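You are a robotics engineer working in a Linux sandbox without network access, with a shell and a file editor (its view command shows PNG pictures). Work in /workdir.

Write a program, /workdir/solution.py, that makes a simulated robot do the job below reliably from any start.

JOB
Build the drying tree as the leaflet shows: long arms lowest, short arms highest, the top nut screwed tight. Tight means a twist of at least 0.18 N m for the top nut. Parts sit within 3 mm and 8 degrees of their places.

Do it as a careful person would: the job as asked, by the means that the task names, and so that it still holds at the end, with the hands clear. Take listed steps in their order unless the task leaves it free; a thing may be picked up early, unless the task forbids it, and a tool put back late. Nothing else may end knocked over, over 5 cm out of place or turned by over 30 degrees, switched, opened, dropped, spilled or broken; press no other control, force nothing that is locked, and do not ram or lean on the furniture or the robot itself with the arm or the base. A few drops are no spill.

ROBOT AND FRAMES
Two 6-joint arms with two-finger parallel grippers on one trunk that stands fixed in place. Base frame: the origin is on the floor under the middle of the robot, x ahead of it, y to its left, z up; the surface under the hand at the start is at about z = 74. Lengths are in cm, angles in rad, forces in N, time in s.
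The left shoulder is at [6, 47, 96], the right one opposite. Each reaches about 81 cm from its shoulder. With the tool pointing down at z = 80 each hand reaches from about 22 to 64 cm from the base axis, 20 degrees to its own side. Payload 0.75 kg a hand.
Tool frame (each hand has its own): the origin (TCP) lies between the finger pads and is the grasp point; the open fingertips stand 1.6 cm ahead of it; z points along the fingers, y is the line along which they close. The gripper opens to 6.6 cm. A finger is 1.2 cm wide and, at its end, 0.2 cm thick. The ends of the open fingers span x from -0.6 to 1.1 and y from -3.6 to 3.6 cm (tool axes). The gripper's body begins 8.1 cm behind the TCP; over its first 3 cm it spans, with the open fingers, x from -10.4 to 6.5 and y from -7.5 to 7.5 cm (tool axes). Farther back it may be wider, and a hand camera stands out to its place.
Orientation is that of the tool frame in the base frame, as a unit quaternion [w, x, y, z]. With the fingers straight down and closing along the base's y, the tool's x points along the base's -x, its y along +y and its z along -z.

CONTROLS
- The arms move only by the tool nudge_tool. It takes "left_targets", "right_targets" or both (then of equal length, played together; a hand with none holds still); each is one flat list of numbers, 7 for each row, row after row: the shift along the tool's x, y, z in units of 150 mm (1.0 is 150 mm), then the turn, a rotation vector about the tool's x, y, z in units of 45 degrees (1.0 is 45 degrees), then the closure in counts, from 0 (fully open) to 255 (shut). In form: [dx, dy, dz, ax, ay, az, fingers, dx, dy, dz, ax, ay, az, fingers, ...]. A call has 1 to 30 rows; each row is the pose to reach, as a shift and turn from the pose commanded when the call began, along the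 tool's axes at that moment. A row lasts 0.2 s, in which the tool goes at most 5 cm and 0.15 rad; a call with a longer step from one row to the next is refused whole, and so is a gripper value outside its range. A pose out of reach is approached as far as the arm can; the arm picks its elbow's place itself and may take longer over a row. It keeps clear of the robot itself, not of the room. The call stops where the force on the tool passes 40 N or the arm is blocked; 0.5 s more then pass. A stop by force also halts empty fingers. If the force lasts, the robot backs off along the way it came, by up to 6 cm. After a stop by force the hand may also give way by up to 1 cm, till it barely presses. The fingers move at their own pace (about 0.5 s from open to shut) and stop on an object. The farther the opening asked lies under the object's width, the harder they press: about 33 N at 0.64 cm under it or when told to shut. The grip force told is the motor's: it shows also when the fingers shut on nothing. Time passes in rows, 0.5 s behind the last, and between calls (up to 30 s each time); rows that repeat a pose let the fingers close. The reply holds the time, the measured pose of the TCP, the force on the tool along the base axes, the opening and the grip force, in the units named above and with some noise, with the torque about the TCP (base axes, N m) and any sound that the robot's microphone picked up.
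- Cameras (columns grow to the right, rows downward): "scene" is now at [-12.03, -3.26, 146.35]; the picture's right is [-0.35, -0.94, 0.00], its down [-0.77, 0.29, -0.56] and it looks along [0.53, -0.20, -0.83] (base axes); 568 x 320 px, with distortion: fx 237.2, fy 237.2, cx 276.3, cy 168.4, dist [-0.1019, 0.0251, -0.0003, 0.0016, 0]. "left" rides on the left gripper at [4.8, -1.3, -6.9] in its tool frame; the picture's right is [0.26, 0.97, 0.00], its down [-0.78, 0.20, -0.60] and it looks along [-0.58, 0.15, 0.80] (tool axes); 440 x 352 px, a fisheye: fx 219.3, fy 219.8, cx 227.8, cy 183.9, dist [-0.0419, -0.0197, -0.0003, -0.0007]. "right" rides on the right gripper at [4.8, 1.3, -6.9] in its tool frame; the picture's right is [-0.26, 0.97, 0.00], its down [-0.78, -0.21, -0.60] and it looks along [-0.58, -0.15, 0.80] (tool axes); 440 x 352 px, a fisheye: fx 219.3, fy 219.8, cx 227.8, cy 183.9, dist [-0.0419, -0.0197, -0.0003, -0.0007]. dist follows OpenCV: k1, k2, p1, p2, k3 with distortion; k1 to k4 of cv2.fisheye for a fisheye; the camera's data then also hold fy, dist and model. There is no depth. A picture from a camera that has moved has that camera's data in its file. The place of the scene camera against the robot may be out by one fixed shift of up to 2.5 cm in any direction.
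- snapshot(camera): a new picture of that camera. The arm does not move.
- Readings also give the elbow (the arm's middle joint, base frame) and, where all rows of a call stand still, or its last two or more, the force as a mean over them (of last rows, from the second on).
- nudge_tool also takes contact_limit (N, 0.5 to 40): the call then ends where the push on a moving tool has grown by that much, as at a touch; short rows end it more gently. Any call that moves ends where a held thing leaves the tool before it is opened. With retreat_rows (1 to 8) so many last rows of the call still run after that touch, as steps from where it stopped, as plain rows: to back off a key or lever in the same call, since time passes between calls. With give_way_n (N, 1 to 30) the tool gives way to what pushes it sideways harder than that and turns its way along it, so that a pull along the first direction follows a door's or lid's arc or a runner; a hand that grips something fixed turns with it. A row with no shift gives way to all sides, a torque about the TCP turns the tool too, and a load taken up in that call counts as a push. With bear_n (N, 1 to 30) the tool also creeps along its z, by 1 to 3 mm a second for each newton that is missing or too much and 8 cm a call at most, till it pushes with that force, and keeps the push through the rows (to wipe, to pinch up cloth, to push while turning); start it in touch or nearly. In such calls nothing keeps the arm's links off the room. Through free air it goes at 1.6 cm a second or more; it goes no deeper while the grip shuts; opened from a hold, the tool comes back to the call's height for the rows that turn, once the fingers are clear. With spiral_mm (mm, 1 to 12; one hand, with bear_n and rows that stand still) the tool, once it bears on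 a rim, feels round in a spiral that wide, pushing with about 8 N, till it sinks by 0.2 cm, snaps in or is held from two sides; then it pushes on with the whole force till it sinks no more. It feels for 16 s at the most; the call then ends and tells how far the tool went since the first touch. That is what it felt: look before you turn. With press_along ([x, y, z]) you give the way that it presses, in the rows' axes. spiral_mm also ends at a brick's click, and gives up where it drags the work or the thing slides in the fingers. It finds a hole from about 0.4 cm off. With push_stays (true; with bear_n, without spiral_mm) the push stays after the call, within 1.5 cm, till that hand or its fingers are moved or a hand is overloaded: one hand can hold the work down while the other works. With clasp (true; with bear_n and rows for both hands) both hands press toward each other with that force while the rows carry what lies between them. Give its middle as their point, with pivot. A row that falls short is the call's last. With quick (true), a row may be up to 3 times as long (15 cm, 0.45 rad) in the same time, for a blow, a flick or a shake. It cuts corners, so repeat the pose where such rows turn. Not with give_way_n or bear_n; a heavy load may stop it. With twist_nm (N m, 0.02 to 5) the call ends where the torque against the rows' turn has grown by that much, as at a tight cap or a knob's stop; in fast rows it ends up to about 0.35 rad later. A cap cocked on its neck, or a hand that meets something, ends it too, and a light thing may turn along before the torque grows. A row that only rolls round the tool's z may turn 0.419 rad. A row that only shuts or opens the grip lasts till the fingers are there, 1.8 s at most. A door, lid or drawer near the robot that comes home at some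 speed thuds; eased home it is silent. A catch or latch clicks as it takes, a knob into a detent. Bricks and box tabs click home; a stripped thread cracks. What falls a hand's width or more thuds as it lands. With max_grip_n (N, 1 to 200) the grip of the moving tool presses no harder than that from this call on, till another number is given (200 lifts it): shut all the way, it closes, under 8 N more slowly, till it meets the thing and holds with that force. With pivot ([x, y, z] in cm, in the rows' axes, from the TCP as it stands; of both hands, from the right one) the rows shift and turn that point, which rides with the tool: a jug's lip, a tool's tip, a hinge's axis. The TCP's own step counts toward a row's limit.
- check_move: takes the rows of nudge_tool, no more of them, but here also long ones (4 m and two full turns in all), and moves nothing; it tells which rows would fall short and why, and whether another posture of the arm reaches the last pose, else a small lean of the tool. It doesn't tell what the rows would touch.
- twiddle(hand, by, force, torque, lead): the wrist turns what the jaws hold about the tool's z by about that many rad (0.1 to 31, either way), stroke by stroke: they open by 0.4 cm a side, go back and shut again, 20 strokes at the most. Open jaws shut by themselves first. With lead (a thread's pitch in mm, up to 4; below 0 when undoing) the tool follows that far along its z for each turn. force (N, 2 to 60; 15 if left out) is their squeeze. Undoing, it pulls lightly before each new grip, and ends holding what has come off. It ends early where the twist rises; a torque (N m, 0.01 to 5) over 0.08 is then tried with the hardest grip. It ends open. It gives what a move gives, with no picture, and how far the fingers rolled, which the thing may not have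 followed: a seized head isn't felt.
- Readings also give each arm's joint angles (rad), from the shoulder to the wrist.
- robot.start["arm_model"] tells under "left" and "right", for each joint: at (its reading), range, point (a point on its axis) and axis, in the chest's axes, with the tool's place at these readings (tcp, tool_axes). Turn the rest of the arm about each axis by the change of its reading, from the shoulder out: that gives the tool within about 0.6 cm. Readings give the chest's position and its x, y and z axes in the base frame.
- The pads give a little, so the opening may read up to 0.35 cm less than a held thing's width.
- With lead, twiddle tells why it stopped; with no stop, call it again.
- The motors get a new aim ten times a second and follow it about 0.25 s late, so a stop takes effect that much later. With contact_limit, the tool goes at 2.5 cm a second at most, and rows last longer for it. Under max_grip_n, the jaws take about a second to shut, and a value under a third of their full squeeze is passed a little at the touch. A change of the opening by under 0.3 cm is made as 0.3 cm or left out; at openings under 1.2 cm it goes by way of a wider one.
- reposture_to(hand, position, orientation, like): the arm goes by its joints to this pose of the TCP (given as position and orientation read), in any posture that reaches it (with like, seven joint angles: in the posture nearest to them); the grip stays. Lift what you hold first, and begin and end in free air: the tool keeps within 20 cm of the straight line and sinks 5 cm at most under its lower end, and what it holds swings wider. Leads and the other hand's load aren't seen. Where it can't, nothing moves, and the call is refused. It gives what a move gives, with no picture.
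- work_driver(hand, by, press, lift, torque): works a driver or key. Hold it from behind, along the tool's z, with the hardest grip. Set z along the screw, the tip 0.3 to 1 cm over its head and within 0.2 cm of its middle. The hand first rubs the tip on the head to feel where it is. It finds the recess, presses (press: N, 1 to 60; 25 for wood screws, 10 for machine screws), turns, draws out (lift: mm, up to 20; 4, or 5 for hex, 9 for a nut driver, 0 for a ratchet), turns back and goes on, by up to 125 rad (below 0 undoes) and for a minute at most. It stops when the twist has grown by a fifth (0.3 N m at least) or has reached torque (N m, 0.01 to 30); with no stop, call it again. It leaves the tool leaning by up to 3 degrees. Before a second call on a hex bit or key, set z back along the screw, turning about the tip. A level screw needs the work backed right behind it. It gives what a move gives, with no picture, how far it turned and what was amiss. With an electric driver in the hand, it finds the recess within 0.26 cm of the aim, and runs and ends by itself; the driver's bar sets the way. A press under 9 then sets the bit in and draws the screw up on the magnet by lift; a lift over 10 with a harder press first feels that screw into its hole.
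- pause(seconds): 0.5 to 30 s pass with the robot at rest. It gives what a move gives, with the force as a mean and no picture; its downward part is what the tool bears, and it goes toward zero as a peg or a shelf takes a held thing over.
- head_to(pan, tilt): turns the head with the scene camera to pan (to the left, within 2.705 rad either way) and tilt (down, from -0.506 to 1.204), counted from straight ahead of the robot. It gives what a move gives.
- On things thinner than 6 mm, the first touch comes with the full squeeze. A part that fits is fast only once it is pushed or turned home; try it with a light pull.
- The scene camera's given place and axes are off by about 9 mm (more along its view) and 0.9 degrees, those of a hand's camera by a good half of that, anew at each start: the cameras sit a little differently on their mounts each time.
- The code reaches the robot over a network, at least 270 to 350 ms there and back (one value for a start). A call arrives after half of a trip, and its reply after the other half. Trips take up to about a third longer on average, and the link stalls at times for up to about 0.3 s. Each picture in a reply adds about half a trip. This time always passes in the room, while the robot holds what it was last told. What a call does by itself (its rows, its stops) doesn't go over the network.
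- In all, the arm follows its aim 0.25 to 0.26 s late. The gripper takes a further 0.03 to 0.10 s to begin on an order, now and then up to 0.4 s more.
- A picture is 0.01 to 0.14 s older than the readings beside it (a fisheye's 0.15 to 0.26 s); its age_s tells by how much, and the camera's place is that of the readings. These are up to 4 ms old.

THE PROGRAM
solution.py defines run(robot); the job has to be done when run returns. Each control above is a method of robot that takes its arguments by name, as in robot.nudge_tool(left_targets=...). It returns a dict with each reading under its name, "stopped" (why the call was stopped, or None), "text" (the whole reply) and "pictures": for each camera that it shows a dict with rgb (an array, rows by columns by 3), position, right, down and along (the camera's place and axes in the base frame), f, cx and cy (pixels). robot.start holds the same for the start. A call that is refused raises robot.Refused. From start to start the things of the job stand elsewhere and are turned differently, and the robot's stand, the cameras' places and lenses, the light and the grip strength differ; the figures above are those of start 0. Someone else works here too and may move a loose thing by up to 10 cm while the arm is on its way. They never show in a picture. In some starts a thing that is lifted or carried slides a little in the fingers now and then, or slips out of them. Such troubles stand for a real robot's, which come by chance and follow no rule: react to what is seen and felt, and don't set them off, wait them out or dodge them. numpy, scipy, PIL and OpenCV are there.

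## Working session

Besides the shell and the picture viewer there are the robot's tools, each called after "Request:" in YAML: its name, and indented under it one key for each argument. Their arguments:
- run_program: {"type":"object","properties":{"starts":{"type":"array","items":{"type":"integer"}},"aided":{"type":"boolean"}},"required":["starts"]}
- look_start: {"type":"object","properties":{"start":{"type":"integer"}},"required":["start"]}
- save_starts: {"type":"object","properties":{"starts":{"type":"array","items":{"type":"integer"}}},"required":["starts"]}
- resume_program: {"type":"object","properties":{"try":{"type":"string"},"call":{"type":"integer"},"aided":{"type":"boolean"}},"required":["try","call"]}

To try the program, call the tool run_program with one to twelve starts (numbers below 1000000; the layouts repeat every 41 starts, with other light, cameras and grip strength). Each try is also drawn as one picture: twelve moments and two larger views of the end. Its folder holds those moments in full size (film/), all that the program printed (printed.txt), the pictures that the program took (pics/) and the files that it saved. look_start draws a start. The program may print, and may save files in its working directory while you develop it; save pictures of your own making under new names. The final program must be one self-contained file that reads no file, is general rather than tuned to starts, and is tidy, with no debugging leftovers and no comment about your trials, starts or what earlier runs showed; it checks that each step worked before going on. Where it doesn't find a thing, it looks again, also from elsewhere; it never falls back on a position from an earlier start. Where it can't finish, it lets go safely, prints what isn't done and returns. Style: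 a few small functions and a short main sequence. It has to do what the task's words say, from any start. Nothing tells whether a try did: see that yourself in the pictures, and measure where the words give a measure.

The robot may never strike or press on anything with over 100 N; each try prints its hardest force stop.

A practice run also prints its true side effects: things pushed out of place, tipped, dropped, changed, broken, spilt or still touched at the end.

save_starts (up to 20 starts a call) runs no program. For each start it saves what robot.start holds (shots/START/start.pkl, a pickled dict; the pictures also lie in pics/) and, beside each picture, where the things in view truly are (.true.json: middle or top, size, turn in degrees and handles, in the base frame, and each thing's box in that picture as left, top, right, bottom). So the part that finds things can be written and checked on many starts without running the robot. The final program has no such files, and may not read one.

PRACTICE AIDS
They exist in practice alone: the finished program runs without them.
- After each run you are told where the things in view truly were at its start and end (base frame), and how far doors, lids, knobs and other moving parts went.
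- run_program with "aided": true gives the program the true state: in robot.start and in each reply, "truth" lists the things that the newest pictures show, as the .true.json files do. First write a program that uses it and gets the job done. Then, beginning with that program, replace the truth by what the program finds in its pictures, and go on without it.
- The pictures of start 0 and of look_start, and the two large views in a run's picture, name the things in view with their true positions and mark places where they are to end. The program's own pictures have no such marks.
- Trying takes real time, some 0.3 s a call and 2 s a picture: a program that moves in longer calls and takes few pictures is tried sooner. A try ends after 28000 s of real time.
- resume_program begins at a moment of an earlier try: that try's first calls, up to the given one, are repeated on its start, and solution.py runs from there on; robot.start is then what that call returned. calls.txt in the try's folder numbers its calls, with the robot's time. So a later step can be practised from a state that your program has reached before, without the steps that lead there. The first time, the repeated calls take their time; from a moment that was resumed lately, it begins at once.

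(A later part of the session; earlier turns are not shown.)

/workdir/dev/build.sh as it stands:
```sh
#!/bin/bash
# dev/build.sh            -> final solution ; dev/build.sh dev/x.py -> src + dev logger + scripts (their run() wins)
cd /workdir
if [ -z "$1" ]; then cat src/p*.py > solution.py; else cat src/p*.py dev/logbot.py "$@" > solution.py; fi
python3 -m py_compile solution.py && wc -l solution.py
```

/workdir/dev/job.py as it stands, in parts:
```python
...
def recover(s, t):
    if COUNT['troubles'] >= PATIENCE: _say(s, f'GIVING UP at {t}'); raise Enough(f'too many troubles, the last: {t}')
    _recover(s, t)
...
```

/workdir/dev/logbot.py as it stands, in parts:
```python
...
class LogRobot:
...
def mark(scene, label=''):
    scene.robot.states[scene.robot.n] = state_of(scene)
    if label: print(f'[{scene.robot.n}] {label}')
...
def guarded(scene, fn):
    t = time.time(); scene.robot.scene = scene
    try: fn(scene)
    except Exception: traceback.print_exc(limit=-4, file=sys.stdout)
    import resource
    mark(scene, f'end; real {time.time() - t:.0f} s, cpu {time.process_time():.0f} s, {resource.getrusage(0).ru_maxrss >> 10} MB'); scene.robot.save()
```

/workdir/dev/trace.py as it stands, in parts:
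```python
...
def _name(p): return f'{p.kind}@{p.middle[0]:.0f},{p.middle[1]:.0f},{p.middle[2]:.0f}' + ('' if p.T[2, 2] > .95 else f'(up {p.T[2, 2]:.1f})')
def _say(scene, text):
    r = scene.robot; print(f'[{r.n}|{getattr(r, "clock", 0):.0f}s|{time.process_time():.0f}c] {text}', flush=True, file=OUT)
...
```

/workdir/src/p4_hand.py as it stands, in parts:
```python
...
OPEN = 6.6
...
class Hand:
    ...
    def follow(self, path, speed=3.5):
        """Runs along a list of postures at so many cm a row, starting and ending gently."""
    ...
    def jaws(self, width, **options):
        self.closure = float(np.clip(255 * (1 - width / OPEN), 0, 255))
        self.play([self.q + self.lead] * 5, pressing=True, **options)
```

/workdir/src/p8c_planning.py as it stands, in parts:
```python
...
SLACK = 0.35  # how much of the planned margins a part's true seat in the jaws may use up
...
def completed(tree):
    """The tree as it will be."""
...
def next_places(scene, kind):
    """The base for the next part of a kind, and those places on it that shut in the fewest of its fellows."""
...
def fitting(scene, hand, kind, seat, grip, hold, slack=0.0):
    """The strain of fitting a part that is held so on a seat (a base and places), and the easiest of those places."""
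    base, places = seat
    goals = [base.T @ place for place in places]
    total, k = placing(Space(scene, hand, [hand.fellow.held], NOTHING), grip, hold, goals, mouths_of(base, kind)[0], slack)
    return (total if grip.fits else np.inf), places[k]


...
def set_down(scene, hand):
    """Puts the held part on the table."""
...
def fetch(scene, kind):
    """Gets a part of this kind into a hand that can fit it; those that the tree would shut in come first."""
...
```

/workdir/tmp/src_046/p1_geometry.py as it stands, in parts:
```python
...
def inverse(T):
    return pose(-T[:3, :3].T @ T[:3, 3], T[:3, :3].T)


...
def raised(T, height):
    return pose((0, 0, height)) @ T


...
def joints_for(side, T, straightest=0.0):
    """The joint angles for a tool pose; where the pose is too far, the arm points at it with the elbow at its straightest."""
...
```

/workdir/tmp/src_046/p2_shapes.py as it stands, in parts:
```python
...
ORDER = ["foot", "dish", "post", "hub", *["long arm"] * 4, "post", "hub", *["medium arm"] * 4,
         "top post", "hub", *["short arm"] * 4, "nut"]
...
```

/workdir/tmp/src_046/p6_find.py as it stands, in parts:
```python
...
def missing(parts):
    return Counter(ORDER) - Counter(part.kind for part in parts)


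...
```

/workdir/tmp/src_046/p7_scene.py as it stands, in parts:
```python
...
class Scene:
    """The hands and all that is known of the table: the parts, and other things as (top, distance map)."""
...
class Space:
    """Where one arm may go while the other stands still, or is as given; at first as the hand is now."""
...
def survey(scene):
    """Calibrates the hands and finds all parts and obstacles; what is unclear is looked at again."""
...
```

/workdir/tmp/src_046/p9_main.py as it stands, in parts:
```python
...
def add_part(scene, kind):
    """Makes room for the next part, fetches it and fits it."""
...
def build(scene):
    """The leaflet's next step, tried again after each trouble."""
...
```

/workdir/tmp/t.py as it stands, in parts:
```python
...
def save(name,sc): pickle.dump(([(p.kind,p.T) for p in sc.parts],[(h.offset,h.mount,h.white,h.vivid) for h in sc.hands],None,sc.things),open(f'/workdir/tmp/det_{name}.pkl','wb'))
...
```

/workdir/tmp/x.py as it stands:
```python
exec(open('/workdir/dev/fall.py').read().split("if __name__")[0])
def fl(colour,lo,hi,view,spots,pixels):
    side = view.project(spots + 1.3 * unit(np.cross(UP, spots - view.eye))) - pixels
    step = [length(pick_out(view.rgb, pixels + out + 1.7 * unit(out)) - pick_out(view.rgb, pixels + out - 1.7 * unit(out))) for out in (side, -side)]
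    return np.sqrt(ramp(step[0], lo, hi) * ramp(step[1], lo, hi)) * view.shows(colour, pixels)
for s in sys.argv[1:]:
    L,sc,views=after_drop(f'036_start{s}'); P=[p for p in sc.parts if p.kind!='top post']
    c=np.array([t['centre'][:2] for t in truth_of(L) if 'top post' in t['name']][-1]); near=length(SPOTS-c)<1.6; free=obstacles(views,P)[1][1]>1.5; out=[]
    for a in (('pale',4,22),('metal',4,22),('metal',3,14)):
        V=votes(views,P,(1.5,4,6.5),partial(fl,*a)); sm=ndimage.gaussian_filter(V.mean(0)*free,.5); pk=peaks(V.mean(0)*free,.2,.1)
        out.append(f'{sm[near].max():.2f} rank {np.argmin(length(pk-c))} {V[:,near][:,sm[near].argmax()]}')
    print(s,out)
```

View /workdir/tmp/a.png

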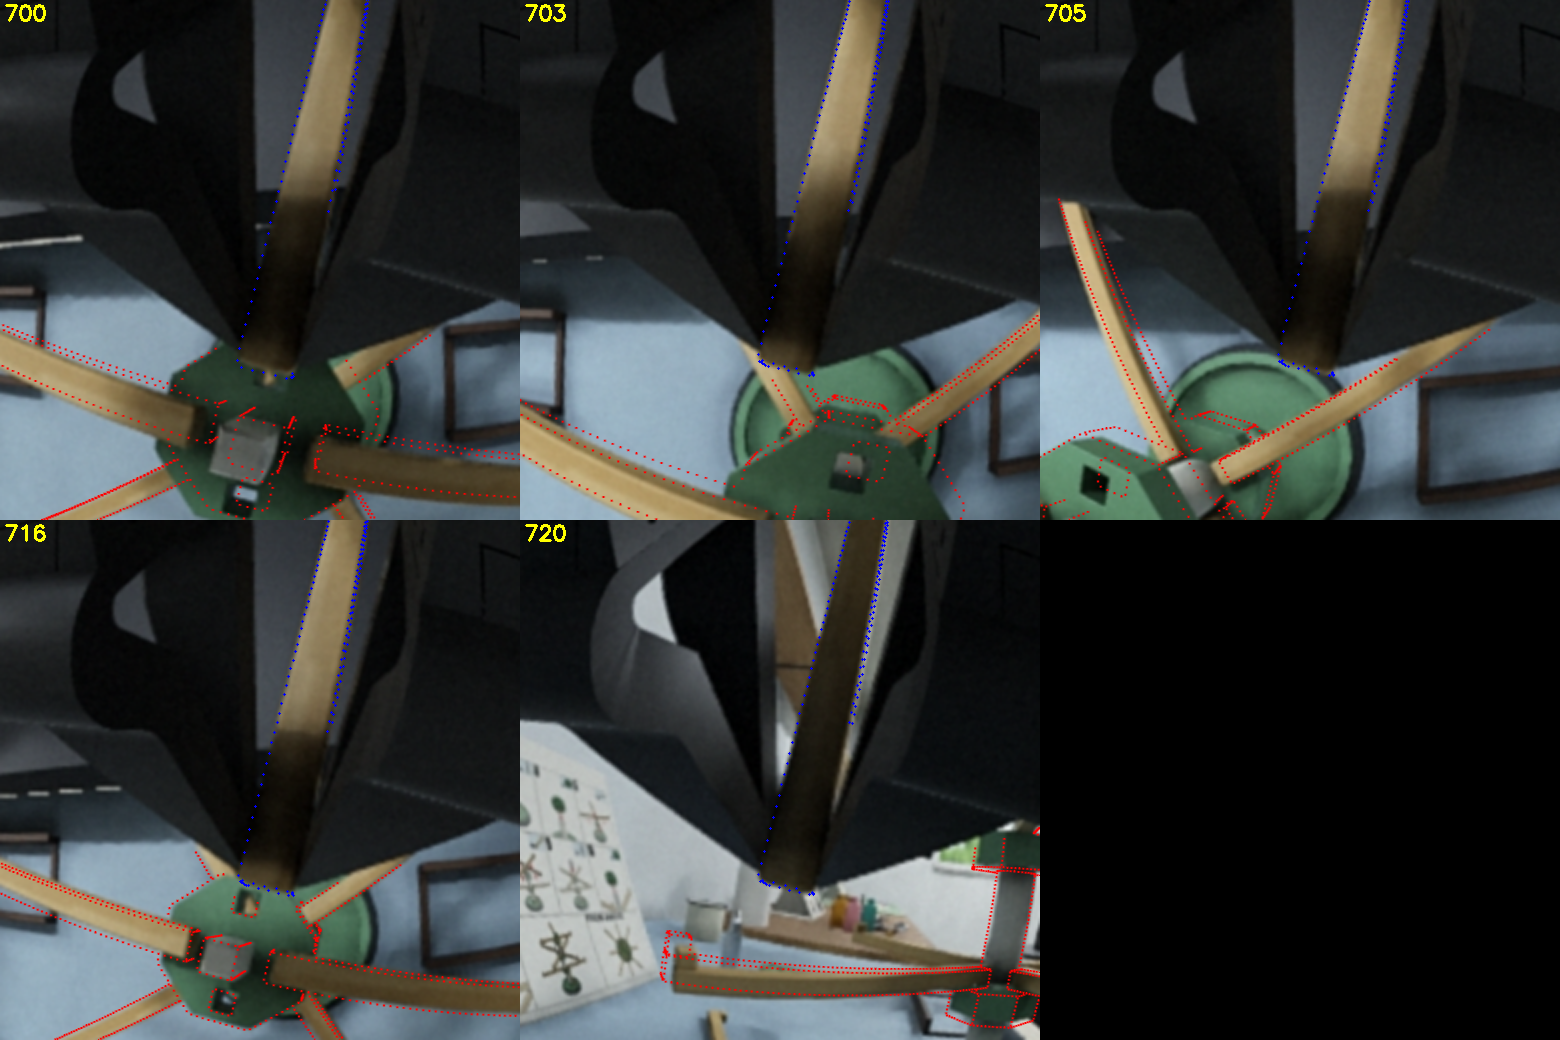

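```bash
cd /workdir && grep -A2 -E "lined up .* room (-0|0\.0[0-9])" runs/03[78]_*/trace.txt runs/04[06]_*/trace.txt | grep -v "base moved" | cut -c1-170; cat src/p1_geometry.py
```

```text
runs/037_start26/trace.txt:[1035|2118s|217c]   lined up right tilt 35 room -0.08
runs/037_start26/trace.txt-[1039|2127s|217c]     thread True pecks 1 -4,14,-78 >-15,24,-166
--
runs/037_start27/trace.txt:[599|1274s|138c]   lined up right tilt 11 room 0.09
runs/037_start27/trace.txt-[602|1281s|138c]     thread True pecks 1 18,7,-88 >15,4,-108
--
runs/038_start35/trace.txt:[860|1804s|226c]   lined up left tilt 25 room 0.08
runs/038_start35/trace.txt-[863|1811s|226c]     thread False pecks 1 38,11,-149 >81,17,-154
--
runs/046_start224/trace.txt:[707|1428s|171c]   lined up left tilt 20 room -0.11
runs/046_start224/trace.txt-[714|1440s|171c]     thread False pecks 3 33,-60,35 41,-77,258 52,-80,213
"""Builds the drying tree: foot, dish, three storeys (post, hub, four arms) and the top nut.

Lengths are in cm and angles in rad. A pose is a 4x4 matrix in the base frame. Every part is found
by fitting its edges in the hand cameras' pictures; every move is checked against all known parts.
"""
import itertools
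from collections import Counter
from contextlib import suppress
from copy import copy
from functools import cache, cached_property, partial

import cv2
import numpy as np
from scipy import ndimage
from scipy.linalg import block_diag
from scipy.optimize import least_squares
from scipy.spatial.distance import cdist

TABLE = 74.0


class Trouble(Exception):
    """A step did not work."""


class NoWay(Trouble):
    """A move was not begun, as things stand in its way."""


class Lost(Trouble):
    """A part is not where it was thought to be."""

    def __init__(self, part, why):
        super().__init__(f"the {part.kind} {why}")
        self.part = part


class Dropped(Lost):
    """A part has left the jaws."""


# ------------------------------------------------------------------ poses and the arms' geometry

def pose(place=(0, 0, 0), turn=(0, 0, 0)):
    """The pose with this place and this rotation (a vector or a matrix)."""
    T = np.eye(4)
    T[:3, 3] = place
    T[:3, :3] = turn if np.ndim(turn) == 2 else cv2.Rodrigues(np.array(turn, float))[0]
    return T


def spin(axis, angle):
    """A turn about the x (0), y (1) or z (2) axis."""
    T, i, j = np.eye(4), (axis + 1) % 3, (axis + 2) % 3
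    T[i, i] = T[j, j] = np.cos(angle)
    T[j, i] = np.sin(angle)
    T[i, j] = -T[j, i]
    return T


def inverse(T):
    return pose(-T[:3, :3].T @ T[:3, 3], T[:3, :3].T)


def carry(T, points):
    return np.asarray(points, float) @ T[:3, :3].T + T[:3, 3]


def screw(T):
    """A pose as six numbers: its place and its rotation vector."""
    return np.r_[T[:3, 3], cv2.Rodrigues(T[:3, :3].copy())[0].ravel()]


def unscrew(x):
    return pose(x[:3], x[3:6])


def gap(A, B):
    """The shift and the turn, along the base axes, that lead from pose A to pose B."""
    return screw(pose(B[:3, 3] - A[:3, 3], B[:3, :3] @ A[:3, :3].T))


def raised(T, height):
    return pose((0, 0, height)) @ T


def length(v):
    return np.linalg.norm(v, axis=-1)


def unit(v):
    return v / (length(v)[..., None] + 1e-12)


DOWN = spin(1, np.pi)
MIRROR = {"right": np.eye(4), "left": np.diag([1.0, -1, 1, 1])}
SHOULDER, UPPER_ARM, FOREARM, HAND = pose((6, -47, 96)), pose((6, 0, 30)), pose((0, 0, 30)), pose((0, 0, 20))
JOINT_LOW = np.array([-1.6, -1.2, 0.4, -2.8, 0.3, -3.0])
JOINT_HIGH = np.array([2.2, 1.21, 2.95, 2.8, 2.15, 3.0])


def links(side, q):
    """The poses of the elbow, the wrist and the tool at the joint angles q."""
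    elbow = SHOULDER @ spin(2, q[0]) @ spin(1, q[1]) @ UPPER_ARM
    wrist = elbow @ spin(1, q[2]) @ FOREARM
    tool = wrist @ spin(2, q[3]) @ spin(1, q[4]) @ spin(2, q[5]) @ HAND
    return [MIRROR[side] @ T @ MIRROR[side] for T in (elbow, wrist, tool)]


def tool_at(side, q):
    return links(side, q)[2]


def joints_for(side, T, straightest=0.0):
    """The joint angles for a tool pose; where the pose is too far, the arm points at it with the elbow at its straightest."""
    T = MIRROR[side] @ T @ MIRROR[side]
    wrist = T[:3, 3] - HAND[2, 3] * T[:3, 2] - SHOULDER[:3, 3]
    upper, fore, crank = length(UPPER_ARM[:3, 3]), FOREARM[2, 3], np.arctan2(UPPER_ARM[0, 3], UPPER_ARM[2, 3])
    bend = max(np.arccos(np.clip((wrist @ wrist - upper ** 2 - fore ** 2) / (2 * upper * fore), -1, 1)), straightest - crank)
    waist = np.arctan2(wrist[1], wrist[0])
    lean = np.arctan2(length(wrist[:2]), wrist[2]) - np.arctan2(fore * np.sin(bend), upper + fore * np.cos(bend))
    M = (spin(2, waist) @ spin(1, lean + bend)).T @ T
    return np.array([waist, lean - crank, bend + crank, np.arctan2(M[1, 2], M[0, 2]),
                     np.arccos(np.clip(M[2, 2], -1, 1)), np.arctan2(M[2, 1], -M[2, 0])])


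def jacobian(side, q, held=np.eye(4)):
    """How a pose that rides with the tool moves with each joint (6 x 6, base axes)."""
    T = tool_at(side, q) @ held
    return np.array([gap(T, tool_at(side, q + step) @ held) for step in np.eye(6) * 1e-4]).T / 1e-4


def looking(place, heading, pitch=0.0, roll=0.0):
    """A downward tool pose whose camera faces the heading; pitch lifts its gaze."""
    return pose(place) @ spin(2, heading) @ spin(1, -pitch) @ spin(0, roll) @ DOWN
```

```bash
cd /workdir && cat dev/drop.py; cat src/p6_find.py
```

```text
def drops(scene):
    survey(scene); _say(scene, f'surveyed, missing {dict(missing(scene.parts))}'); print('missing', dict(missing(scene.parts))); mark(scene)
    rng = np.random.default_rng(int(abs(scene.hands[0].offset[0]) * 1e6))
    for kind in ('top post', 'post', 'nut', 'post', 'hub'):
        try:
            parts = [p for p in scene.loose if p.kind == kind]
            lift(scene, liftings(scene, parts), parts)
            hand = scene.holder; part = hand.held; h = rng.uniform(0.5, 9)
            hand.glide(raised(hand.tool, h), speed=1.2)
            hand.held = None; hand.jaws(OPEN); _say(scene, f'dropped {kind} from {h + 3.5:.1f}'); scene.parts.remove(part)
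        except Trouble as t: _say(scene, f'trouble {t}')
    _say(scene, 'DROPPED'); mark(scene)
    look_round(scene, WHOLE_TABLE, 13)
    _say(scene, 'LOOKED')
def run(robot): guarded(Scene(LogRobot(robot)), drops)


# ------------------------------------------------------------------ finding the parts on the table

CELL, CORNER = 0.4, np.array([16.0, -78.0])
SPOTS = np.moveaxis(np.indices((190, 391)), 0, -1) * CELL + CORNER


def cell_of(points):
    """The indices of the spots that are nearest to some points."""
    return tuple(np.clip(((points[..., :2] - CORNER) / CELL).round().astype(int), 0, np.array(SPOTS.shape[:2]) - 1).T)


def votes(views, known, heights, test, sight=42, doubt=0.4):
    """For each spot at each height, the share of the pictures within sight in which it passes a test; less where they are few."""
    yes, asked = np.zeros((2, len(heights), *SPOTS.shape[:2]))
    for view in views:
        mask, near = view.without(known).clear * (view.colours["black"] < 127), length(SPOTS - view.eye[:2]) < sight
        for k, height in enumerate(heights):
            spots = layer(TABLE + height, SPOTS[near])
            pixels = view.project(spots)
            weight = pick_out(mask, pixels) * np.minimum(1, (30 / length(spots - view.eye)) ** 2)
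            seen, passed = weight > 0, np.zeros(len(spots))
            passed[seen] = test(view, spots[seen], pixels[seen])
            yes[k][near] += weight * passed
            asked[k][near] += weight
    return yes / (asked + doubt)


def coloured(*colours):
    return lambda view, spots, pixels: sum(view.shows(colour, pixels) for colour in colours)


def flanked(way, view, spots, pixels):
    """The test for the axis of a post that points some way: it is grey, with an edge on either side."""
    side = view.project(spots + 1.3 * unit(np.cross(way, spots - view.eye))) - pixels
    step = [length(pick_out(view.rgb, pixels + out + 1.7 * unit(out)) - pick_out(view.rgb, pixels + out - 1.7 * unit(out)))
            for out in (side, -side)]
    return np.sqrt(ramp(step[0], 3, 14) * ramp(step[1], 3, 14)) * view.shows("metal", pixels)


def peaks(share, size, least):
    smooth = ndimage.gaussian_filter(share, size / CELL)
    top = (smooth == ndimage.maximum_filter(smooth, int(3 / CELL))) & (smooth > least)
    return SPOTS[top][np.argsort(-smooth[top])]


def bars(share, heights):
    """The straight runs, longest first, in a volume of votes: their two ends."""
    level, *cell = np.nonzero(share > 0.62)
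    points, chance = np.c_[SPOTS[tuple(cell)], TABLE + heights[level]], np.random.default_rng(0)

    def run(start, way):
        along = (points - start) @ way
        near = np.flatnonzero(length(points - start - along[:, None] * way) < 0.6)
        near = near[np.argsort(along[near])]
        return max(np.split(near, np.flatnonzero(np.diff(along[near]) > 1.0) + 1), key=len)

    while len(points) > 30:
        pairs = points[chance.integers(len(points), size=(1500, 2))]
        pairs = pairs[abs(length(pairs[:, 1] - pairs[:, 0]) - 10) < 6][:150]
        best = max((run(a, unit(b - a)) for a, b in pairs), key=len, default=[])
        if len(best) < 30:
            return
        for _ in range(2):
            middle = points[best].mean(0)
            way = np.linalg.svd(points[best] - middle, full_matrices=False)[2][0]
            best = run(middle, way)
        along = (points - middle) @ way
        first, last = along[best].min(), along[best].max()
        yield middle + first * way, middle + last * way
        points = points[length(points - middle - along.clip(first, last)[:, None] * way) > 1.1]


def best_views(place, views, count):
    seen = [view for view in views if pick_out(view.clear, view.project(place + UP * [[0], [1], [-1]])).any()]
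    return sorted(seen, key=lambda view: length(view.eye - place))[:count]


@cache
def core_of(kind):
    """Points along the middle of an arm's bar, peg and tip."""
    long = SHAPES[kind].high[0, 0]
    return np.array([(x, 0, 0.6) for x in np.arange(-0.3, long - 0.2, 0.3)] + [(0, 0, -z) for z in np.arange(0.3, 1.6, 0.15)]
                    + [(long - 0.46, 0, z) for z in (1.45, 1.6, 1.75)])


def filled(arms, views):
    """For each arm, how much of its core is wood in the pictures; seeing the table there, or being under it, counts against it."""
    cores = [carry(arm.T, core_of(arm.kind)) for arm in arms]
    points = np.vstack(cores)
    wood, table = np.zeros((2, len(points)))
    for view in views:
        pixels = view.project(points)
        weight = pick_out(view.clear, pixels) * np.minimum(1, (30 / length(points - view.eye)) ** 2)
        wood += weight * view.shows("wood", pixels)
        table += weight * (view.shows("pale", pixels) + view.shows("dark", pixels) - view.shows("black", pixels)).clip(0, 1)
    score = ((wood - 3 * table) / (wood + table + 0.5)).clip(-1.5) - 2 * ramp(points[:, 2], TABLE, TABLE - 0.5)
    return np.add.reduceat(score, np.cumsum([0, *map(len, cores[:-1])]))


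def arms_along(middle, way, views):
    """The likeliest ways in which an arm lies along a line."""
    side, found = unit(np.cross(UP, way)), []
    for kind, flip, roll in itertools.product(ARMS, (0, np.pi), np.arange(8) * np.pi / 4):
        T = pose(middle, np.c_[way, side, np.cross(way, side)]) @ spin(2, flip) @ spin(0, roll)
        arms = [Part(kind, T @ pose((slide - SHAPES[kind].middle[0], 0, -0.6))) for slide in np.arange(-11, 12) * 0.3]
        if arms[11].skin[:, 2].min() > TABLE - 0.9:
            found.append(max(zip(filled(arms, views), arms), key=lambda pair: pair[0]))
    return [arm for _, arm in sorted(found, key=lambda pair: -pair[0])]


def apart(part, others):
    return Bulk(others).distance(carry(part.T, part.shape.inner)).min() > -0.1


def likeliest(guesses, views, known):
    """Fits each guess; gives the one that the pictures bear out best, if they do."""
    def merit(guess, reaches, view_leeway):
        its_views = [copy(view) for view in views]
        fit([guess], its_views, [resting_leeway(guess)], view_leeway, known, reaches)
        good, seen, _ = support(guess, its_views, known)
        wood = filled([guess], its_views)[0] if "arm" in guess.kind else 0
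        guess.share = good / max(seen, 150) * ("arm" not in guess.kind or wood > 0.72 * len(core_of(guess.kind)))
        return good - 0.45 * seen + 25 * wood - 100 * (guess.T[2, 2] < -0.8 and wood > 0)  # an arm looks much the same upside down

    if guesses:
        views = best_views(guesses[0].middle, views, 8)
        guesses = sorted(guesses, key=lambda guess: -merit(guess, (6, 3), []))[:3]
        best = max(guesses, key=lambda guess: merit(guess, (3, 2, 1.5), [VIEW_LEEWAY / 3] * len(views)))
        if best.share > 0.45 and apart(best, known):
            return best


def blobs(shape, views, known, free):
    """The spots on a free part of the table at which the pictures show a shape's colour."""
    return peaks(free * votes(views, known, [shape.high[0, -1] / 2], coloured(shape.colour))[0], 0.55 * shape.high[0, 0], 0.35)[:8]


def upright(kinds, views, known, free):
    """For each spot at which a part of these kinds, all of one colour, may stand: some guesses."""
    shape = SHAPES[kinds[0]]
    if "post" in kinds[0]:
        seeds = peaks(free * votes(views, known, (1.5, 4, 6.5), partial(flanked, UP)).mean(0), 0.2, 0.3)[:14]
    else:
        seeds = blobs(shape, views, known, free)
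    for seed in seeds:
        yield [Part(kind, pose((*seed, TABLE), yaw * UP)) for kind in kinds for yaw in np.arange(max(shape.turns, 1)) * np.pi / 8]


def toppled(kinds, views, known, free):
    """For each spot at which a part of these kinds, all of one colour, may have come to lie: some guesses."""
    yaws, slides = np.arange(12) * np.pi / 12, (-2.4, -1.2, 0, 1.2, 2.4) if "post" in kinds[0] else (-1, 0, 1)
    if "post" in kinds[0]:
        ways = [spin(2, yaw)[:3, 0] for yaw in yaws]
        shares = [votes(views, known, [1.3], partial(flanked, way))[0] for way in ways]
        shares = np.mean([[ndimage.shift(share, far * way[:2] / CELL, order=1) for far in range(-3, 4)]
                          for share, way in zip(shares, ways)], axis=1)
        seeds = [(seed, yaws[shares[(..., *cell_of(seed))].argmax()] + np.array([0, np.pi]))
                 for seed in peaks(free * shares.max(0), 0.2, 0.3)[:10]]
    else:
        seeds = [(seed, 2 * yaws) for seed in blobs(SHAPES[kinds[0]], views, known, free)]
    for seed, its_yaws in seeds:
        lying = [(kind, pose((slide - carry(rest, SHAPES[kind].inner[0])[0], 0, 0)) @ rest @ spin(2, roll))
                 for kind in kinds for rest in rests(kind)[1:] for slide in slides for roll in (0, np.pi / 4)[:1 + SHAPES[kind].turns]]
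        yield [Part(kind, pose((*seed, 0), yaw * UP) @ T) for kind, T in lying for yaw in its_yaws]


def round_parts(guesses, views, known):
    """The parts that the pictures bear out, one at the most from each list of guesses, the surest first."""
    found = []
    for part in sorted(filter(None, (likeliest(some, views, known) for some in guesses)), key=lambda part: -part.share):
        if part.share > 0.52 and apart(part, found):
            found.append(part)
    return found


def lying_arms(views, known):
    """The arms along the runs of wood in the pictures; an arm's ends are sought anew till its bar stays where it is."""
    heights = np.arange(0.3, 5.4, 0.5)
    for first, last in bars(votes(views, known, heights, coloured("wood")), heights):
        near = [copy(view) for view in best_views((first + last) / 2, views, 9)]
        for arm in arms_along((first + last) / 2, unit(last - first), near)[:1]:
            fit([arm], near, [leeway(0.5, 0.1)], [VIEW_LEEWAY / 3] * len(near), known, (7, 4, 2.5))
            for count in (5, 3, 3, 3):
                before = arm
                arm = likeliest(arms_along(carry(arm.T, (arm.shape.middle[0], 0, 0.6)), arm.T[:3, 0], near)[:count], views, known)
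                if arm is None or arm.kind == before.kind and abs(arm.skin - before.skin).max() < 0.25:
                    break
            yield from filter(None, [arm])


def missing(parts):
    return Counter(ORDER) - Counter(part.kind for part in parts)


def find_parts(views, known, free=True, groups=("foot", "dish", "hub", "nut", "post", "arm", "arm"), stances=(upright,)):
    """Adds to the known parts those of the missing ones that the pictures show."""
    for group in groups:
        if kinds := [kind for kind in missing(known) if group in kind]:
            guesses = (some for stance in stances for some in stance(kinds, views, known, free))
            for part in lying_arms(views, known) if group == "arm" else round_parts(guesses, views, known):
                if part.kind in missing(known):
                    known.append(part)
                if not set(kinds) & set(missing(known)):
                    break


def obstacles(views, parts):
    """The racks, and the tall things at the back of the table, each as its top and a map of the distance to it."""
    def patches(share, size, region):
        return ndimage.binary_opening((ndimage.gaussian_filter(share, size / 20) > 0.58) & region, np.ones((size, size)))

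    x, y = np.moveaxis(SPOTS, -1, 0)
    rails = patches(votes(views, parts, [1.4], coloured("rack"))[0], 2, (20 < x) & (x < 60) & (abs(y) < 70))
    (groups, count), racks = ndimage.label(ndimage.binary_dilation(rails, np.ones((27, 7)))), np.zeros(x.shape, np.uint8)
    for group in range(1, count + 1):
        cv2.fillConvexPoly(racks, cv2.convexHull(np.argwhere(rails & (groups == group))[:, ::-1]), 1)
    foreign, mesh = (votes(views, parts, [0], coloured(colour), 62, 0.05)[0] for colour in ("foreign", "mesh"))
    large = patches(np.maximum(foreign, 0.7 * mesh + 0.4 * foreign), 23, (x > 58) & (ndimage.gaussian_filter(mesh, 4) > 0.3)) | (x > 84)
    groups, count = ndimage.label(patches(foreign, 9, (x > 64) & ~large))
    small = [group for group in range(1, count + 1)  # a patch of sunlight is wide and smooth
             if mesh[groups == group].mean() > 0.18 + (groups == group).sum() / 25000]
    return [(TABLE + top, CELL * ndimage.distance_transform_edt(cells == 0))
            for top, cells in ((2.0, racks), (30, large | np.isin(groups, small)))]


def unexplained(views, known):
    """Spots at and near which the pictures show wood or green plastic that is no known part."""
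    share = ndimage.maximum_filter(votes(views, known, (0.8, 2.4), coloured("wood", "green")).max(0), int(4 / CELL))
    spots = SPOTS[::5, ::5][share[::5, ::5] > 0.6]
    return layer(TABLE + 2, spots[(20 < spots[:, 0]) & (abs(spots[:, 1]) < 74)])
```

```bash
cd /workdir && cat > dev/drop2.py <<'E'

PATIENCE = 99
def drops(scene):
    survey(scene); _say(scene, f'surveyed, missing {dict(missing(scene.parts))}'); mark(scene)
    rng = np.random.default_rng(int(abs(scene.hands[0].offset[0]) * 1e6))
    build(scene); result = {}
    for kind in ('top post', 'nut', 'post', 'hub'):
        trouble, dropped = None, False; result[kind] = 'FAILED'; _say(scene, f'=== {kind}')
        for n in range(6):
            try:
                if trouble: recover(scene, trouble)
                scene.planned = completed(scene.tree); hand = fetch(scene, kind)
                if not dropped:
                    base, places = next_places(scene, kind)
                    place = fitting(scene, hand, kind, (base, places), hand.grip, hand.hold, SLACK)[1]
                    route = np.array([hand.q, *Space(scene, hand).route(joints_for(hand.side, raised(base.T @ place @ inverse(hand.hold), 5)), 2)])
                    at = rng.uniform(0.15, min(2, len(route) - 1)); k = int(at)
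                    for q in [*route[1:k + 1], route[k] + (at - k) * (route[k + 1] - route[k])]: hand.follow([q])
                    dropped = True; _say(scene, f'dropping {_name(hand.held)}'); hand.jaws(OPEN)
                if kind == ORDER[len(scene.tree)]: add_part(scene, kind)
                else: set_down(scene, hand)
                result[kind] = n; break
            except Trouble as t: trouble = t; result[kind] = f'FAILED {t}'
        scene.robot.save()
    print(result)
def run(robot): guarded(Scene(LogRobot(robot)), drops)
E
dev/build.sh dev/trace.py dev/job.py dev/drop2.py
```

```text
2336 solution.py
```

Request:
run_program:
  starts: [7,8,13,14,16,26,3,11]
  aided: true

```text
start 7: the program ran to its end; ended at 1426 s after 626 calls; force stops 0; side effects: none; picture: runs/047_start7/film.png
truly, at the start (base frame, cm): drying tree foot middle [37.4, 4.5, 76.9], turned 1.0 degrees; drip dish middle [51.3, 25.5, 74.8], turned -91.0 degrees; post middle [47.0, -12.5, 80.1], turned -102.0 degrees; hub middle [42.1, -51.4, 75.0], turned 169.0 degrees; long arm middle [32.8, 21.1, 76.5], turned 0.0 degrees; long arm middle [31.8, -8.1, 74.6], turned -6.0 degrees; long arm middle [32.8, 24.7, 76.5], turned 0.0 degrees; long arm middle [32.4, -24.2, 76.5], turned -6.0 degrees; post middle [53.8, -22.0, 80.1], turned -76.0 degrees; hub middle [57.7, -36.6, 75.0], turned 5.0 degrees; medium arm middle [31.3, 28.3, 76.5], turned 0.0 degrees; medium arm middle [30.5, -27.6, 76.5], turned -6.0 degrees; medium arm middle [31.2, 31.9, 76.5], turned 0.0 degrees; medium arm middle [30.1, -31.2, 76.5], turned -6.0 degrees; threaded top post middle [47.5, -20.5, 79.5], turned -130.0 degrees; hub middle [44.6, -40.3, 75.0], turned 62.0 degrees
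truly, at the end (base frame, cm): drying tree foot middle [30.9, -7.6, 76.9], turned -16.0 degrees; drip dish middle [31.0, -7.7, 76.0], turned 133.0 degrees; post middle [38.0, -19.2, 75.3], turned -18.0 degrees; hub middle [30.9, -7.7, 85.5], turned 119.0 degrees; long arm middle [32.8, 21.1, 76.5], turned 0.0 degrees; long arm middle [60.5, -47.8, 74.6], turned 18.0 degrees; long arm middle [32.8, 24.7, 76.5], turned 0.0 degrees; long arm middle [32.3, -24.8, 76.5], turned -32.0 degrees; post middle [30.9, -7.6, 83.1], turned -106.0 degrees; hub middle [57.7, -36.6, 75.0], turned 5.0 degrees; medium arm middle [31.3, 28.3, 76.5], turned 0.0 degrees; medium arm middle [30.3, -28.0, 76.5], turned -12.0 degrees; medium arm middle [31.2, 31.9, 76.5], turned 0.0 degrees; medium arm middle [30.1, -31.1, 76.5], turned -6.0 degrees; threaded top post middle [28.6, -49.5, 79.5], turned 117.0 degrees; hub middle [44.6, -40.3, 75.0], turned 62.0 degrees
{'top post': 1, 'nut': 1, 'post': 1, 'hub': 1}
[626] end; real 1615 s, cpu 244 s, 348 MB

start 8: the program ran to its end; ended at 1563 s after 651 calls; force stops 0; side effects: none; picture: runs/047_start8/film.png
truly, at the start (base frame, cm): drying tree foot middle [44.8, -3.0, 76.9], turned -173.0 degrees; drip dish middle [57.7, 20.5, 74.8], turned -131.0 degrees; post middle [58.2, -19.2, 80.1], turned -85.0 degrees; hub middle [68.2, -28.9, 75.0], turned 178.0 degrees; long arm middle [35.5, 22.0, 76.5], turned -1.0 degrees; long arm middle [38.3, -22.9, 76.5], turned 0.0 degrees; long arm middle [35.6, 25.6, 76.5], turned -1.0 degrees; long arm middle [38.3, -26.5, 76.5], turned 0.0 degrees; post middle [50.3, -18.4, 80.1], turned -77.0 degrees; hub middle [61.2, -7.9, 75.0], turned 165.0 degrees;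 medium arm middle [29.2, -1.8, 74.6], turned -102.0 degrees; medium arm middle [36.8, -30.1, 76.5], turned 0.0 degrees; medium arm middle [34.2, 32.8, 76.5], turned -1.0 degrees; medium arm middle [36.8, -33.7, 76.5], turned 0.0 degrees; threaded top post middle [54.8, -31.4, 79.5], turned -61.0 degrees; hub middle [53.9, -39.4, 75.0], turned 119.0 degrees
truly, at the end (base frame, cm): drying tree foot middle [31.2, -8.0, 76.9], turned 169.0 degrees; drip dish middle [31.2, -8.0, 76.0], turned -175.0 degrees; post middle [58.2, -19.2, 80.1], turned -85.0 degrees; hub middle [68.1, -28.9, 75.0], turned 178.0 degrees; long arm middle [35.5, 22.0, 76.5], turned -1.0 degrees; long arm middle [38.2, -23.3, 76.5], turned 1.0 degrees; long arm middle [35.6, 25.6, 76.5], turned -1.0 degrees; long arm middle [38.3, -26.5, 76.5], turned 0.0 degrees; post middle [31.2, -8.0, 83.1], turned -11.0 degrees; hub middle [60.8, -7.1, 75.0], turned 167.0 degrees; medium arm middle [35.7, 10.8, 74.6], turned 26.0 degrees; medium arm middle [36.8, -30.1, 76.5], turned 0.0 degrees; medium arm middle [34.2, 32.8, 76.5], turned -1.0 degrees; medium arm middle [36.8, -33.7, 76.5], turned 0.0 degrees; threaded top post middle [62.5, -55.9, 79.5], turned -77.0 degrees; hub middle [31.2, -8.0, 85.5], turned -55.0 degrees
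{'top post': 1, 'nut': 1, 'post': 1, 'hub': 1}
[651] end; real 1866 s, cpu 299 s, 349 MB

start 13: the program ran to its end; ended at 2590 s after 1074 calls; force stops 0; side effects: none; picture: runs/047_start13/film.png
truly, at the start (base frame, cm): drying tree foot middle [47.4, -5.5, 76.9], turned 97.0 degrees; drip dish middle [57.0, 16.9, 74.8], turned -61.0 degrees; post middle [47.7, -21.4, 80.1], turned -81.0 degrees; hub middle [46.2, -28.5, 75.0], turned 3.0 degrees; long arm middle [35.0, 20.2, 76.5], turned -11.0 degrees; long arm middle [33.5, -16.8, 76.5], turned -1.0 degrees; long arm middle [35.6, 23.7, 76.5], turned -11.0 degrees; long arm middle [33.4, -20.4, 76.5], turned -1.0 degrees; post middle [65.1, -19.7, 80.1], turned -120.0 degrees; hub middle [72.8, -30.2, 75.0], turned -27.0 degrees; medium arm middle [31.6, -0.9, 74.6], turned -77.0 degrees; medium arm middle [31.8, -24.0, 76.5], turned -1.0 degrees; medium arm middle [35.5, 31.1, 76.5], turned -11.0 degrees; medium arm middle [31.8, -27.6, 76.5], turned -1.0 degrees; threaded top post middle [59.8, -34.7, 79.5], turned -111.0 degrees; hub middle [35.2, -45.6, 75.0], turned 151.0 degrees
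truly, at the end (base frame, cm): drying tree foot middle [31.2, 7.6, 76.9], turned 99.0 degrees; drip dish middle [31.1, 7.6, 76.0], turned -143.0 degrees; post middle [31.2, 7.6, 83.1], turned 99.0 degrees; hub middle [31.2, 7.6, 85.5], turned -125.0 degrees; long arm middle [35.0, 20.2, 76.5], turned -11.0 degrees; long arm middle [33.5, -16.8, 76.5], turned -1.0 degrees; long arm middle [35.6, 23.7, 76.5], turned -11.0 degrees; long arm middle [33.4, -20.4, 76.5], turned -1.0 degrees; post middle [65.1, -19.7, 80.1], turned -120.0 degrees; hub middle [72.8, -30.2, 75.0], turned -27.0 degrees; medium arm middle [55.2, 38.7, 74.6], turned -39.0 degrees; medium arm middle [31.8, -24.0, 76.5], turned -1.0 degrees; medium arm middle [35.5, 31.1, 76.5], turned -11.0 degrees; medium arm middle [31.8, -27.6, 76.5], turned -1.0 degrees; threaded top post middle [54.9, -55.2, 79.5], turned 102.0 degrees; hub middle [35.2, -45.6, 75.0], turned 151.0 degrees
{'top post': 1, 'nut': 'FAILED no free way for the left hand', 'post': 1, 'hub': 1}
[1074] end; real 2694 s, cpu 425 s, 361 MB

start 14: the program ran to its end; ended at 2782 s after 1138 calls; force stops 0; side effects: none; picture: runs/047_start14/film.png
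truly, at the start (base frame, cm): drying tree foot middle [42.1, 5.7, 76.9], turned -84.0 degrees; drip dish middle [52.8, 27.9, 74.8], turned 17.0 degrees; post middle [45.8, -14.0, 80.1], turned -108.0 degrees; hub middle [58.9, 8.3, 75.0], turned -133.0 degrees; long arm middle [30.4, 31.4, 76.5], turned 5.0 degrees; long arm middle [32.4, -11.1, 76.5], turned 1.0 degrees; long arm middle [30.1, 35.0, 76.5], turned 5.0 degrees; long arm middle [26.1, 2.0, 74.6], turned 100.0 degrees; post middle [54.1, -9.9, 80.1], turned -71.0 degrees; hub middle [48.7, -24.9, 75.0], turned 133.0 degrees; medium arm middle [28.3, 38.5, 76.5], turned 5.0 degrees; medium arm middle [31.1, -18.4, 76.5], turned 1.0 degrees; medium arm middle [35.1, 63.9, 74.6], turned -36.0 degrees; medium arm middle [31.2, -22.0, 76.5], turned 1.0 degrees; threaded top post middle [62.1, -17.7, 79.5], turned -92.0 degrees; hub middle [59.4, -2.1, 75.0], turned 73.0 degrees
truly, at the end (base frame, cm): drying tree foot middle [31.1, 7.7, 76.9], turned -83.0 degrees; drip dish middle [31.0, 7.6, 76.0], turned 83.0 degrees; post middle [36.7, -15.2, 76.6], turned -74.0 degrees; hub middle [38.7, 14.2, 76.2], turned 62.0 degrees; long arm middle [30.4, 31.5, 76.5], turned 5.0 degrees; long arm middle [32.4, -11.1, 76.5], turned 1.0 degrees; long arm middle [30.1, 35.0, 76.5], turned 5.0 degrees; long arm middle [20.7, 5.0, 74.6], turned 98.0 degrees; post middle [31.1, 7.7, 83.1], turned -84.0 degrees; hub middle [31.1, 7.7, 85.5], turned 52.0 degrees; medium arm middle [28.3, 38.5, 76.5], turned 5.0 degrees; medium arm middle [30.9, -18.8, 76.5], turned -10.0 degrees; medium arm middle [35.1, 63.9, 74.6], turned -36.0 degrees; medium arm middle [31.2, -22.0, 76.5], turned 1.0 degrees; threaded top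 post middle [57.9, -13.7, 75.3], turned 24.0 degrees; hub middle [59.4, -2.1, 75.0], turned 73.0 degrees
{'top post': 'FAILED no top post has been found', 'nut': 1, 'post': 1, 'hub': 1}
[1138] end; real 3076 s, cpu 612 s, 369 MB

start 16: the program ran to its end; ended at 1826 s after 774 calls; force stops 0; side effects: none; picture: runs/047_start16/film.png
truly, at the start (base frame, cm): drying tree foot middle [41.4, -6.3, 76.9], turned -89.0 degrees; drip dish middle [50.4, 27.5, 74.8], turned 25.0 degrees; post middle [58.0, -19.8, 80.1], turned -98.0 degrees; hub middle [56.7, -11.0, 75.0], turned 112.0 degrees; long arm middle [31.5, 12.0, 76.5], turned 0.0 degrees; long arm middle [28.1, -8.1, 74.6], turned 78.0 degrees; long arm middle [31.5, 15.6, 76.5], turned 0.0 degrees; long arm middle [30.9, -36.2, 76.5], turned 19.0 degrees; post middle [42.4, -27.7, 80.1], turned -62.0 degrees; hub middle [50.4, -19.7, 75.0], turned 92.0 degrees; medium arm middle [30.0, 19.2, 76.5], turned 0.0 degrees; medium arm middle [30.7, -40.1, 76.5], turned 19.0 degrees; medium arm middle [30.0, 22.8, 76.5], turned 0.0 degrees; medium arm middle [31.8, -43.5, 76.5], turned 19.0 degrees; threaded top post middle [50.4, -47.8, 79.5], turned -105.0 degrees; hub middle [52.9, -60.1, 75.0], turned -147.0 degrees
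truly, at the end (base frame, cm): drying tree foot middle [30.9, -7.8, 76.9], turned -94.0 degrees; drip dish middle [30.8, -7.9, 76.0], turned 140.0 degrees; post middle [58.0, -19.8, 80.1], turned -98.0 degrees; hub middle [56.7, -11.0, 75.0], turned 112.0 degrees; long arm middle [31.5, 12.0, 76.5], turned 0.0 degrees; long arm middle [59.9, -41.3, 74.6], turned -72.0 degrees; long arm middle [31.5, 15.6, 76.5], turned 0.0 degrees; long arm middle [30.9, -36.2, 76.5], turned 19.0 degrees; post middle [30.9, -7.8, 83.1], turned -94.0 degrees; hub middle [50.4, -19.7, 75.0], turned 92.0 degrees; medium arm middle [30.0, 19.2, 76.5], turned 0.0 degrees; medium arm middle [30.7, -40.1, 76.5], turned 19.0 degrees; medium arm middle [30.0, 22.8, 76.5], turned 0.0 degrees; medium arm middle [31.8, -43.5, 76.5], turned 19.0 degrees; threaded top post middle [33.2, -23.6, 79.5], turned -88.0 degrees; hub middle [30.9, -7.8, 85.5], turned -49.0 degrees
{'top post': 1, 'nut': 1, 'post': 2, 'hub': 1}
[774] end; real 2118 s, cpu 341 s, 350 MB

start 26: the program ran to its end; ended at 2800 s after 1214 calls; force stops 0; side effects: none; picture: runs/047_start26/film.png
truly, at the start (base frame, cm): drying tree foot middle [47.3, 11.8, 76.9], turned -102.0 degrees; drip dish middle [58.5, 31.0, 74.8], turned 179.0 degrees; post middle [55.1, -6.5, 80.1], turned -63.0 degrees; hub middle [65.4, -23.7, 75.0], turned 1.0 degrees; long arm middle [38.6, 29.6, 76.5], turned 14.0 degrees; long arm middle [37.5, -17.5, 76.5], turned -10.0 degrees; long arm middle [37.8, 33.1, 76.5], turned 14.0 degrees; long arm middle [36.9, -21.0, 76.5], turned -10.0 degrees; post middle [63.4, -7.9, 80.1], turned -56.0 degrees; hub middle [30.7, -45.5, 75.0], turned 80.0 degrees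; medium arm middle [32.8, 15.7, 74.6], turned -91.0 degrees; medium arm middle [34.8, -24.3, 76.5], turned -10.0 degrees; medium arm middle [34.6, 39.7, 76.5], turned 14.0 degrees; medium arm middle [34.1, -27.8, 76.5], turned -10.0 degrees; threaded top post middle [51.5, -15.1, 79.5], turned -122.0 degrees; hub middle [28.5, 2.4, 75.0], turned -104.0 degrees
truly, at the end (base frame, cm): drying tree foot middle [30.2, 8.2, 76.9], turned -118.0 degrees; drip dish middle [30.2, 8.3, 76.0], turned 62.0 degrees; post middle [45.9, -12.4, 75.3], turned 129.0 degrees; hub middle [65.4, -23.7, 75.0], turned 1.0 degrees; long arm middle [38.6, 29.6, 76.5], turned 14.0 degrees; long arm middle [37.5, -17.5, 76.5], turned -10.0 degrees; long arm middle [37.8, 33.1, 76.5], turned 14.0 degrees; long arm middle [36.9, -21.0, 76.5], turned -10.0 degrees; post middle [30.2, 8.2, 83.1], turned -117.0 degrees; hub middle [30.2, 8.2, 85.5], turned 18.0 degrees; medium arm middle [41.6, 23.9, 74.6], turned 20.0 degrees; medium arm middle [34.8, -24.3, 76.5], turned -10.0 degrees; medium arm middle [34.6, 39.7, 76.5], turned 14.0 degrees; medium arm middle [34.1, -27.8, 76.5], turned -10.0 degrees; threaded top post middle [48.8, -45.7, 79.5], turned -118.0 degrees; hub middle [55.6, 48.1, 75.0], turned -8.0 degrees
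{'top post': 1, 'nut': 'FAILED the nut is not where it was seen', 'post': 1, 'hub': 1}
[1214] end; real 2975 s, cpu 472 s, 364 MB

start 3: the program ran to its end; ended at 3360 s after 1396 calls; force stops 0; side effects: none; picture: runs/047_start3/film.png
truly, at the start (base frame, cm): drying tree foot middle [50.7, -0.3, 76.9], turned 95.0 degrees; drip dish middle [51.2, 25.9, 74.8], turned 169.0 degrees; post middle [59.3, -13.1, 80.1], turned -101.0 degrees; hub middle [27.0, -9.6, 75.0], turned -139.0 degrees; long arm middle [23.2, 5.2, 75.5], turned -92.0 degrees; long arm middle [30.9, -23.0, 76.5], turned -7.0 degrees; long arm middle [30.1, 6.2, 74.6], turned -21.0 degrees; long arm middle [30.5, -26.6, 76.5], turned -7.0 degrees; post middle [48.0, -24.1, 80.1], turned -59.0 degrees; hub middle [43.0, -14.7, 75.0], turned 14.0 degrees; medium arm middle [31.1, 28.2, 76.5], turned -2.0 degrees; medium arm middle [28.6, -29.9, 76.5], turned -7.0 degrees; medium arm middle [31.2, 31.8, 76.5], turned -2.0 degrees; medium arm middle [28.1, -33.5, 76.5], turned -7.0 degrees; threaded top post middle [43.7, -33.0, 79.5], turned -82.0 degrees; hub middle [63.5, -34.4, 75.0], turned 41.0 degrees
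truly, at the end (base frame, cm): drying tree foot middle [32.8, -10.3, 76.9], turned 76.0 degrees; drip dish middle [32.8, -10.4, 76.0], turned 94.0 degrees; post middle [32.8, -10.3, 83.1], turned -13.0 degrees; hub middle [57.6, -50.8, 75.0], turned -138.0 degrees; long arm middle [45.0, 46.9, 74.6], turned 144.0 degrees; long arm middle [30.9, -23.0, 76.5], turned -7.0 degrees; long arm middle [37.7, 9.6, 74.6], turned -147.0 degrees; long arm middle [30.5, -26.6, 76.5], turned -7.0 degrees; post middle [55.5, -29.4, 75.3], turned 80.0 degrees; hub middle [44.0, -47.1, 75.0], turned -146.0 degrees; medium arm middle [31.1, 28.2, 76.5], turned -2.0 degrees; medium arm middle [28.6, -29.9, 76.5], turned -7.0 degrees; medium arm middle [31.2, 31.8, 76.5], turned -2.0 degrees; medium arm middle [28.1, -33.5, 76.5], turned -7.0 degrees; threaded top post middle [23.9, -50.3, 75.3], turned -113.0 degrees; hub middle [32.8, -10.3, 85.5], turned -148.0 degrees
{'top post': 'FAILED the top post cannot be taken as it lies now', 'nut': 5, 'post': 1, 'hub': 1}
[1396] end; real 3562 s, cpu 698 s, 376 MB

start 11: the program ran to its end; ended at 1772 s after 749 calls; force stops 0; side effects: none; picture: runs/047_start11/film.png
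truly, at the start (base frame, cm): drying tree foot middle [53.4, -4.5, 76.9], turned 152.0 degrees; drip dish middle [54.9, 25.3, 74.8], turned -104.0 degrees; post middle [63.5, -24.6, 80.1], turned -122.0 degrees; hub middle [47.7, -53.4, 75.0], turned -160.0 degrees; long arm middle [34.5, 15.3, 76.5], turned -13.0 degrees; long arm middle [34.1, -28.2, 76.5], turned 6.0 degrees; long arm middle [35.3, 18.8, 76.5], turned -13.0 degrees; long arm middle [34.5, -31.7, 76.5], turned 6.0 degrees; post middle [65.3, -29.4, 80.1], turned -87.0 degrees; hub middle [52.4, -24.8, 75.0], turned -114.0 degrees; medium arm middle [34.7, 22.6, 76.5], turned -13.0 degrees; medium arm middle [32.9, -7.4, 74.6], turned 93.0 degrees; medium arm middle [38.4, 42.3, 74.6], turned -17.0 degrees; medium arm middle [33.7, -39.1, 76.5], turned 6.0 degrees; threaded top post middle [61.2, -34.7, 79.5], turned -68.0 degrees; hub middle [51.8, -35.4, 75.0], turned -25.0 degrees
truly, at the end (base frame, cm): drying tree foot middle [30.5, -8.3, 76.9], turned 174.0 degrees; drip dish middle [30.4, -8.2, 76.0], turned -111.0 degrees; post middle [63.5, -24.6, 80.1], turned -122.0 degrees; hub middle [30.5, -8.3, 85.5], turned 129.0 degrees; long arm middle [34.5, 15.3, 76.5], turned -13.0 degrees; long arm middle [34.1, -28.2, 76.5], turned 6.0 degrees; long arm middle [35.3, 18.8, 76.5], turned -13.0 degrees; long arm middle [34.5, -31.7, 76.5], turned 6.0 degrees; post middle [30.5, -8.3, 83.1], turned 174.0 degrees; hub middle [52.4, -24.8, 75.0], turned -114.0 degrees; medium arm middle [34.7, 22.6, 76.5], turned -13.0 degrees; medium arm middle [51.3, -45.6, 74.6], turned 150.0 degrees; medium arm middle [38.4, 42.3, 74.6], turned -17.0 degrees; medium arm middle [33.7, -39.1, 76.5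], turned 6.0 degrees; threaded top post middle [31.8, -57.3, 79.5], turned -173.0 degrees; hub middle [51.8, -35.4, 75.0], turned -25.0 degrees
{'top post': 1, 'nut': 2, 'post': 1, 'hub': 1}
[749] end; real 2022 s, cpu 276 s, 351 MB
```

```bash
cd /workdir; for s in 13 26 3; do echo "#### $s"; sed -n '/=== nut/,/=== post/p' runs/047_start$s/trace.txt | sed -n '/dropping/,$p' | grep -v "tree moved\|hold share" | sed -E 's/\|[0-9]+s\|[0-9]+c\] +/] /; s/  +/ /g' | cut -c1-150 | head -44; done
```

```text
#### 13
#### 26
#### 3
[1110] dropping nut@40,-13,109
[1111] TROUBLE Dropped: the nut has slipped from the right hand <drops jaws play>
[1140] looked again, missing {}
[1140] take nut@52,-13,76(up 0.2) right tilt 31 w3.3 - at [ 0. -0. 2.6]
[1143] near nut [-0.15 -0.1 -0.18] [-0.7 0.2 0.1] share 0.66/1
[1147] near nut [-0.05 -0.01 0.15] [-0. -0. -0.5] share 0.73/3
[1150] near nut [-0. 0. -0.01] [ 0.2 -0.1 0.3] share 0.70/4
[1153] taken pad off [-0.08 0. -0.07] turn [0. 1.7 0. ] w 3.22
[1167] put nut@53,-39,76
[1167] take nut@53,-39,76 right tilt 0 w3.3 fit at [-0. 0. 2.6]
[1172] near nut [-0.37 0.03 0.05] [-0. -0. -0.1] share 0.84/1
[1176] near nut [ 0.03 0.01 -0.03] [ 0.3 -0.6 -0.2] share 0.76/3
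[1179] near nut [-0. -0.01 0.01] [ 0.2 -0.4 -0.5] share 0.76/4
[1182] taken pad off [-0.02 -0.02 0.03] turn [0. 0.1 0. ] w 3.22
[1193] put nut@49,-57,76
[1193] === post
```

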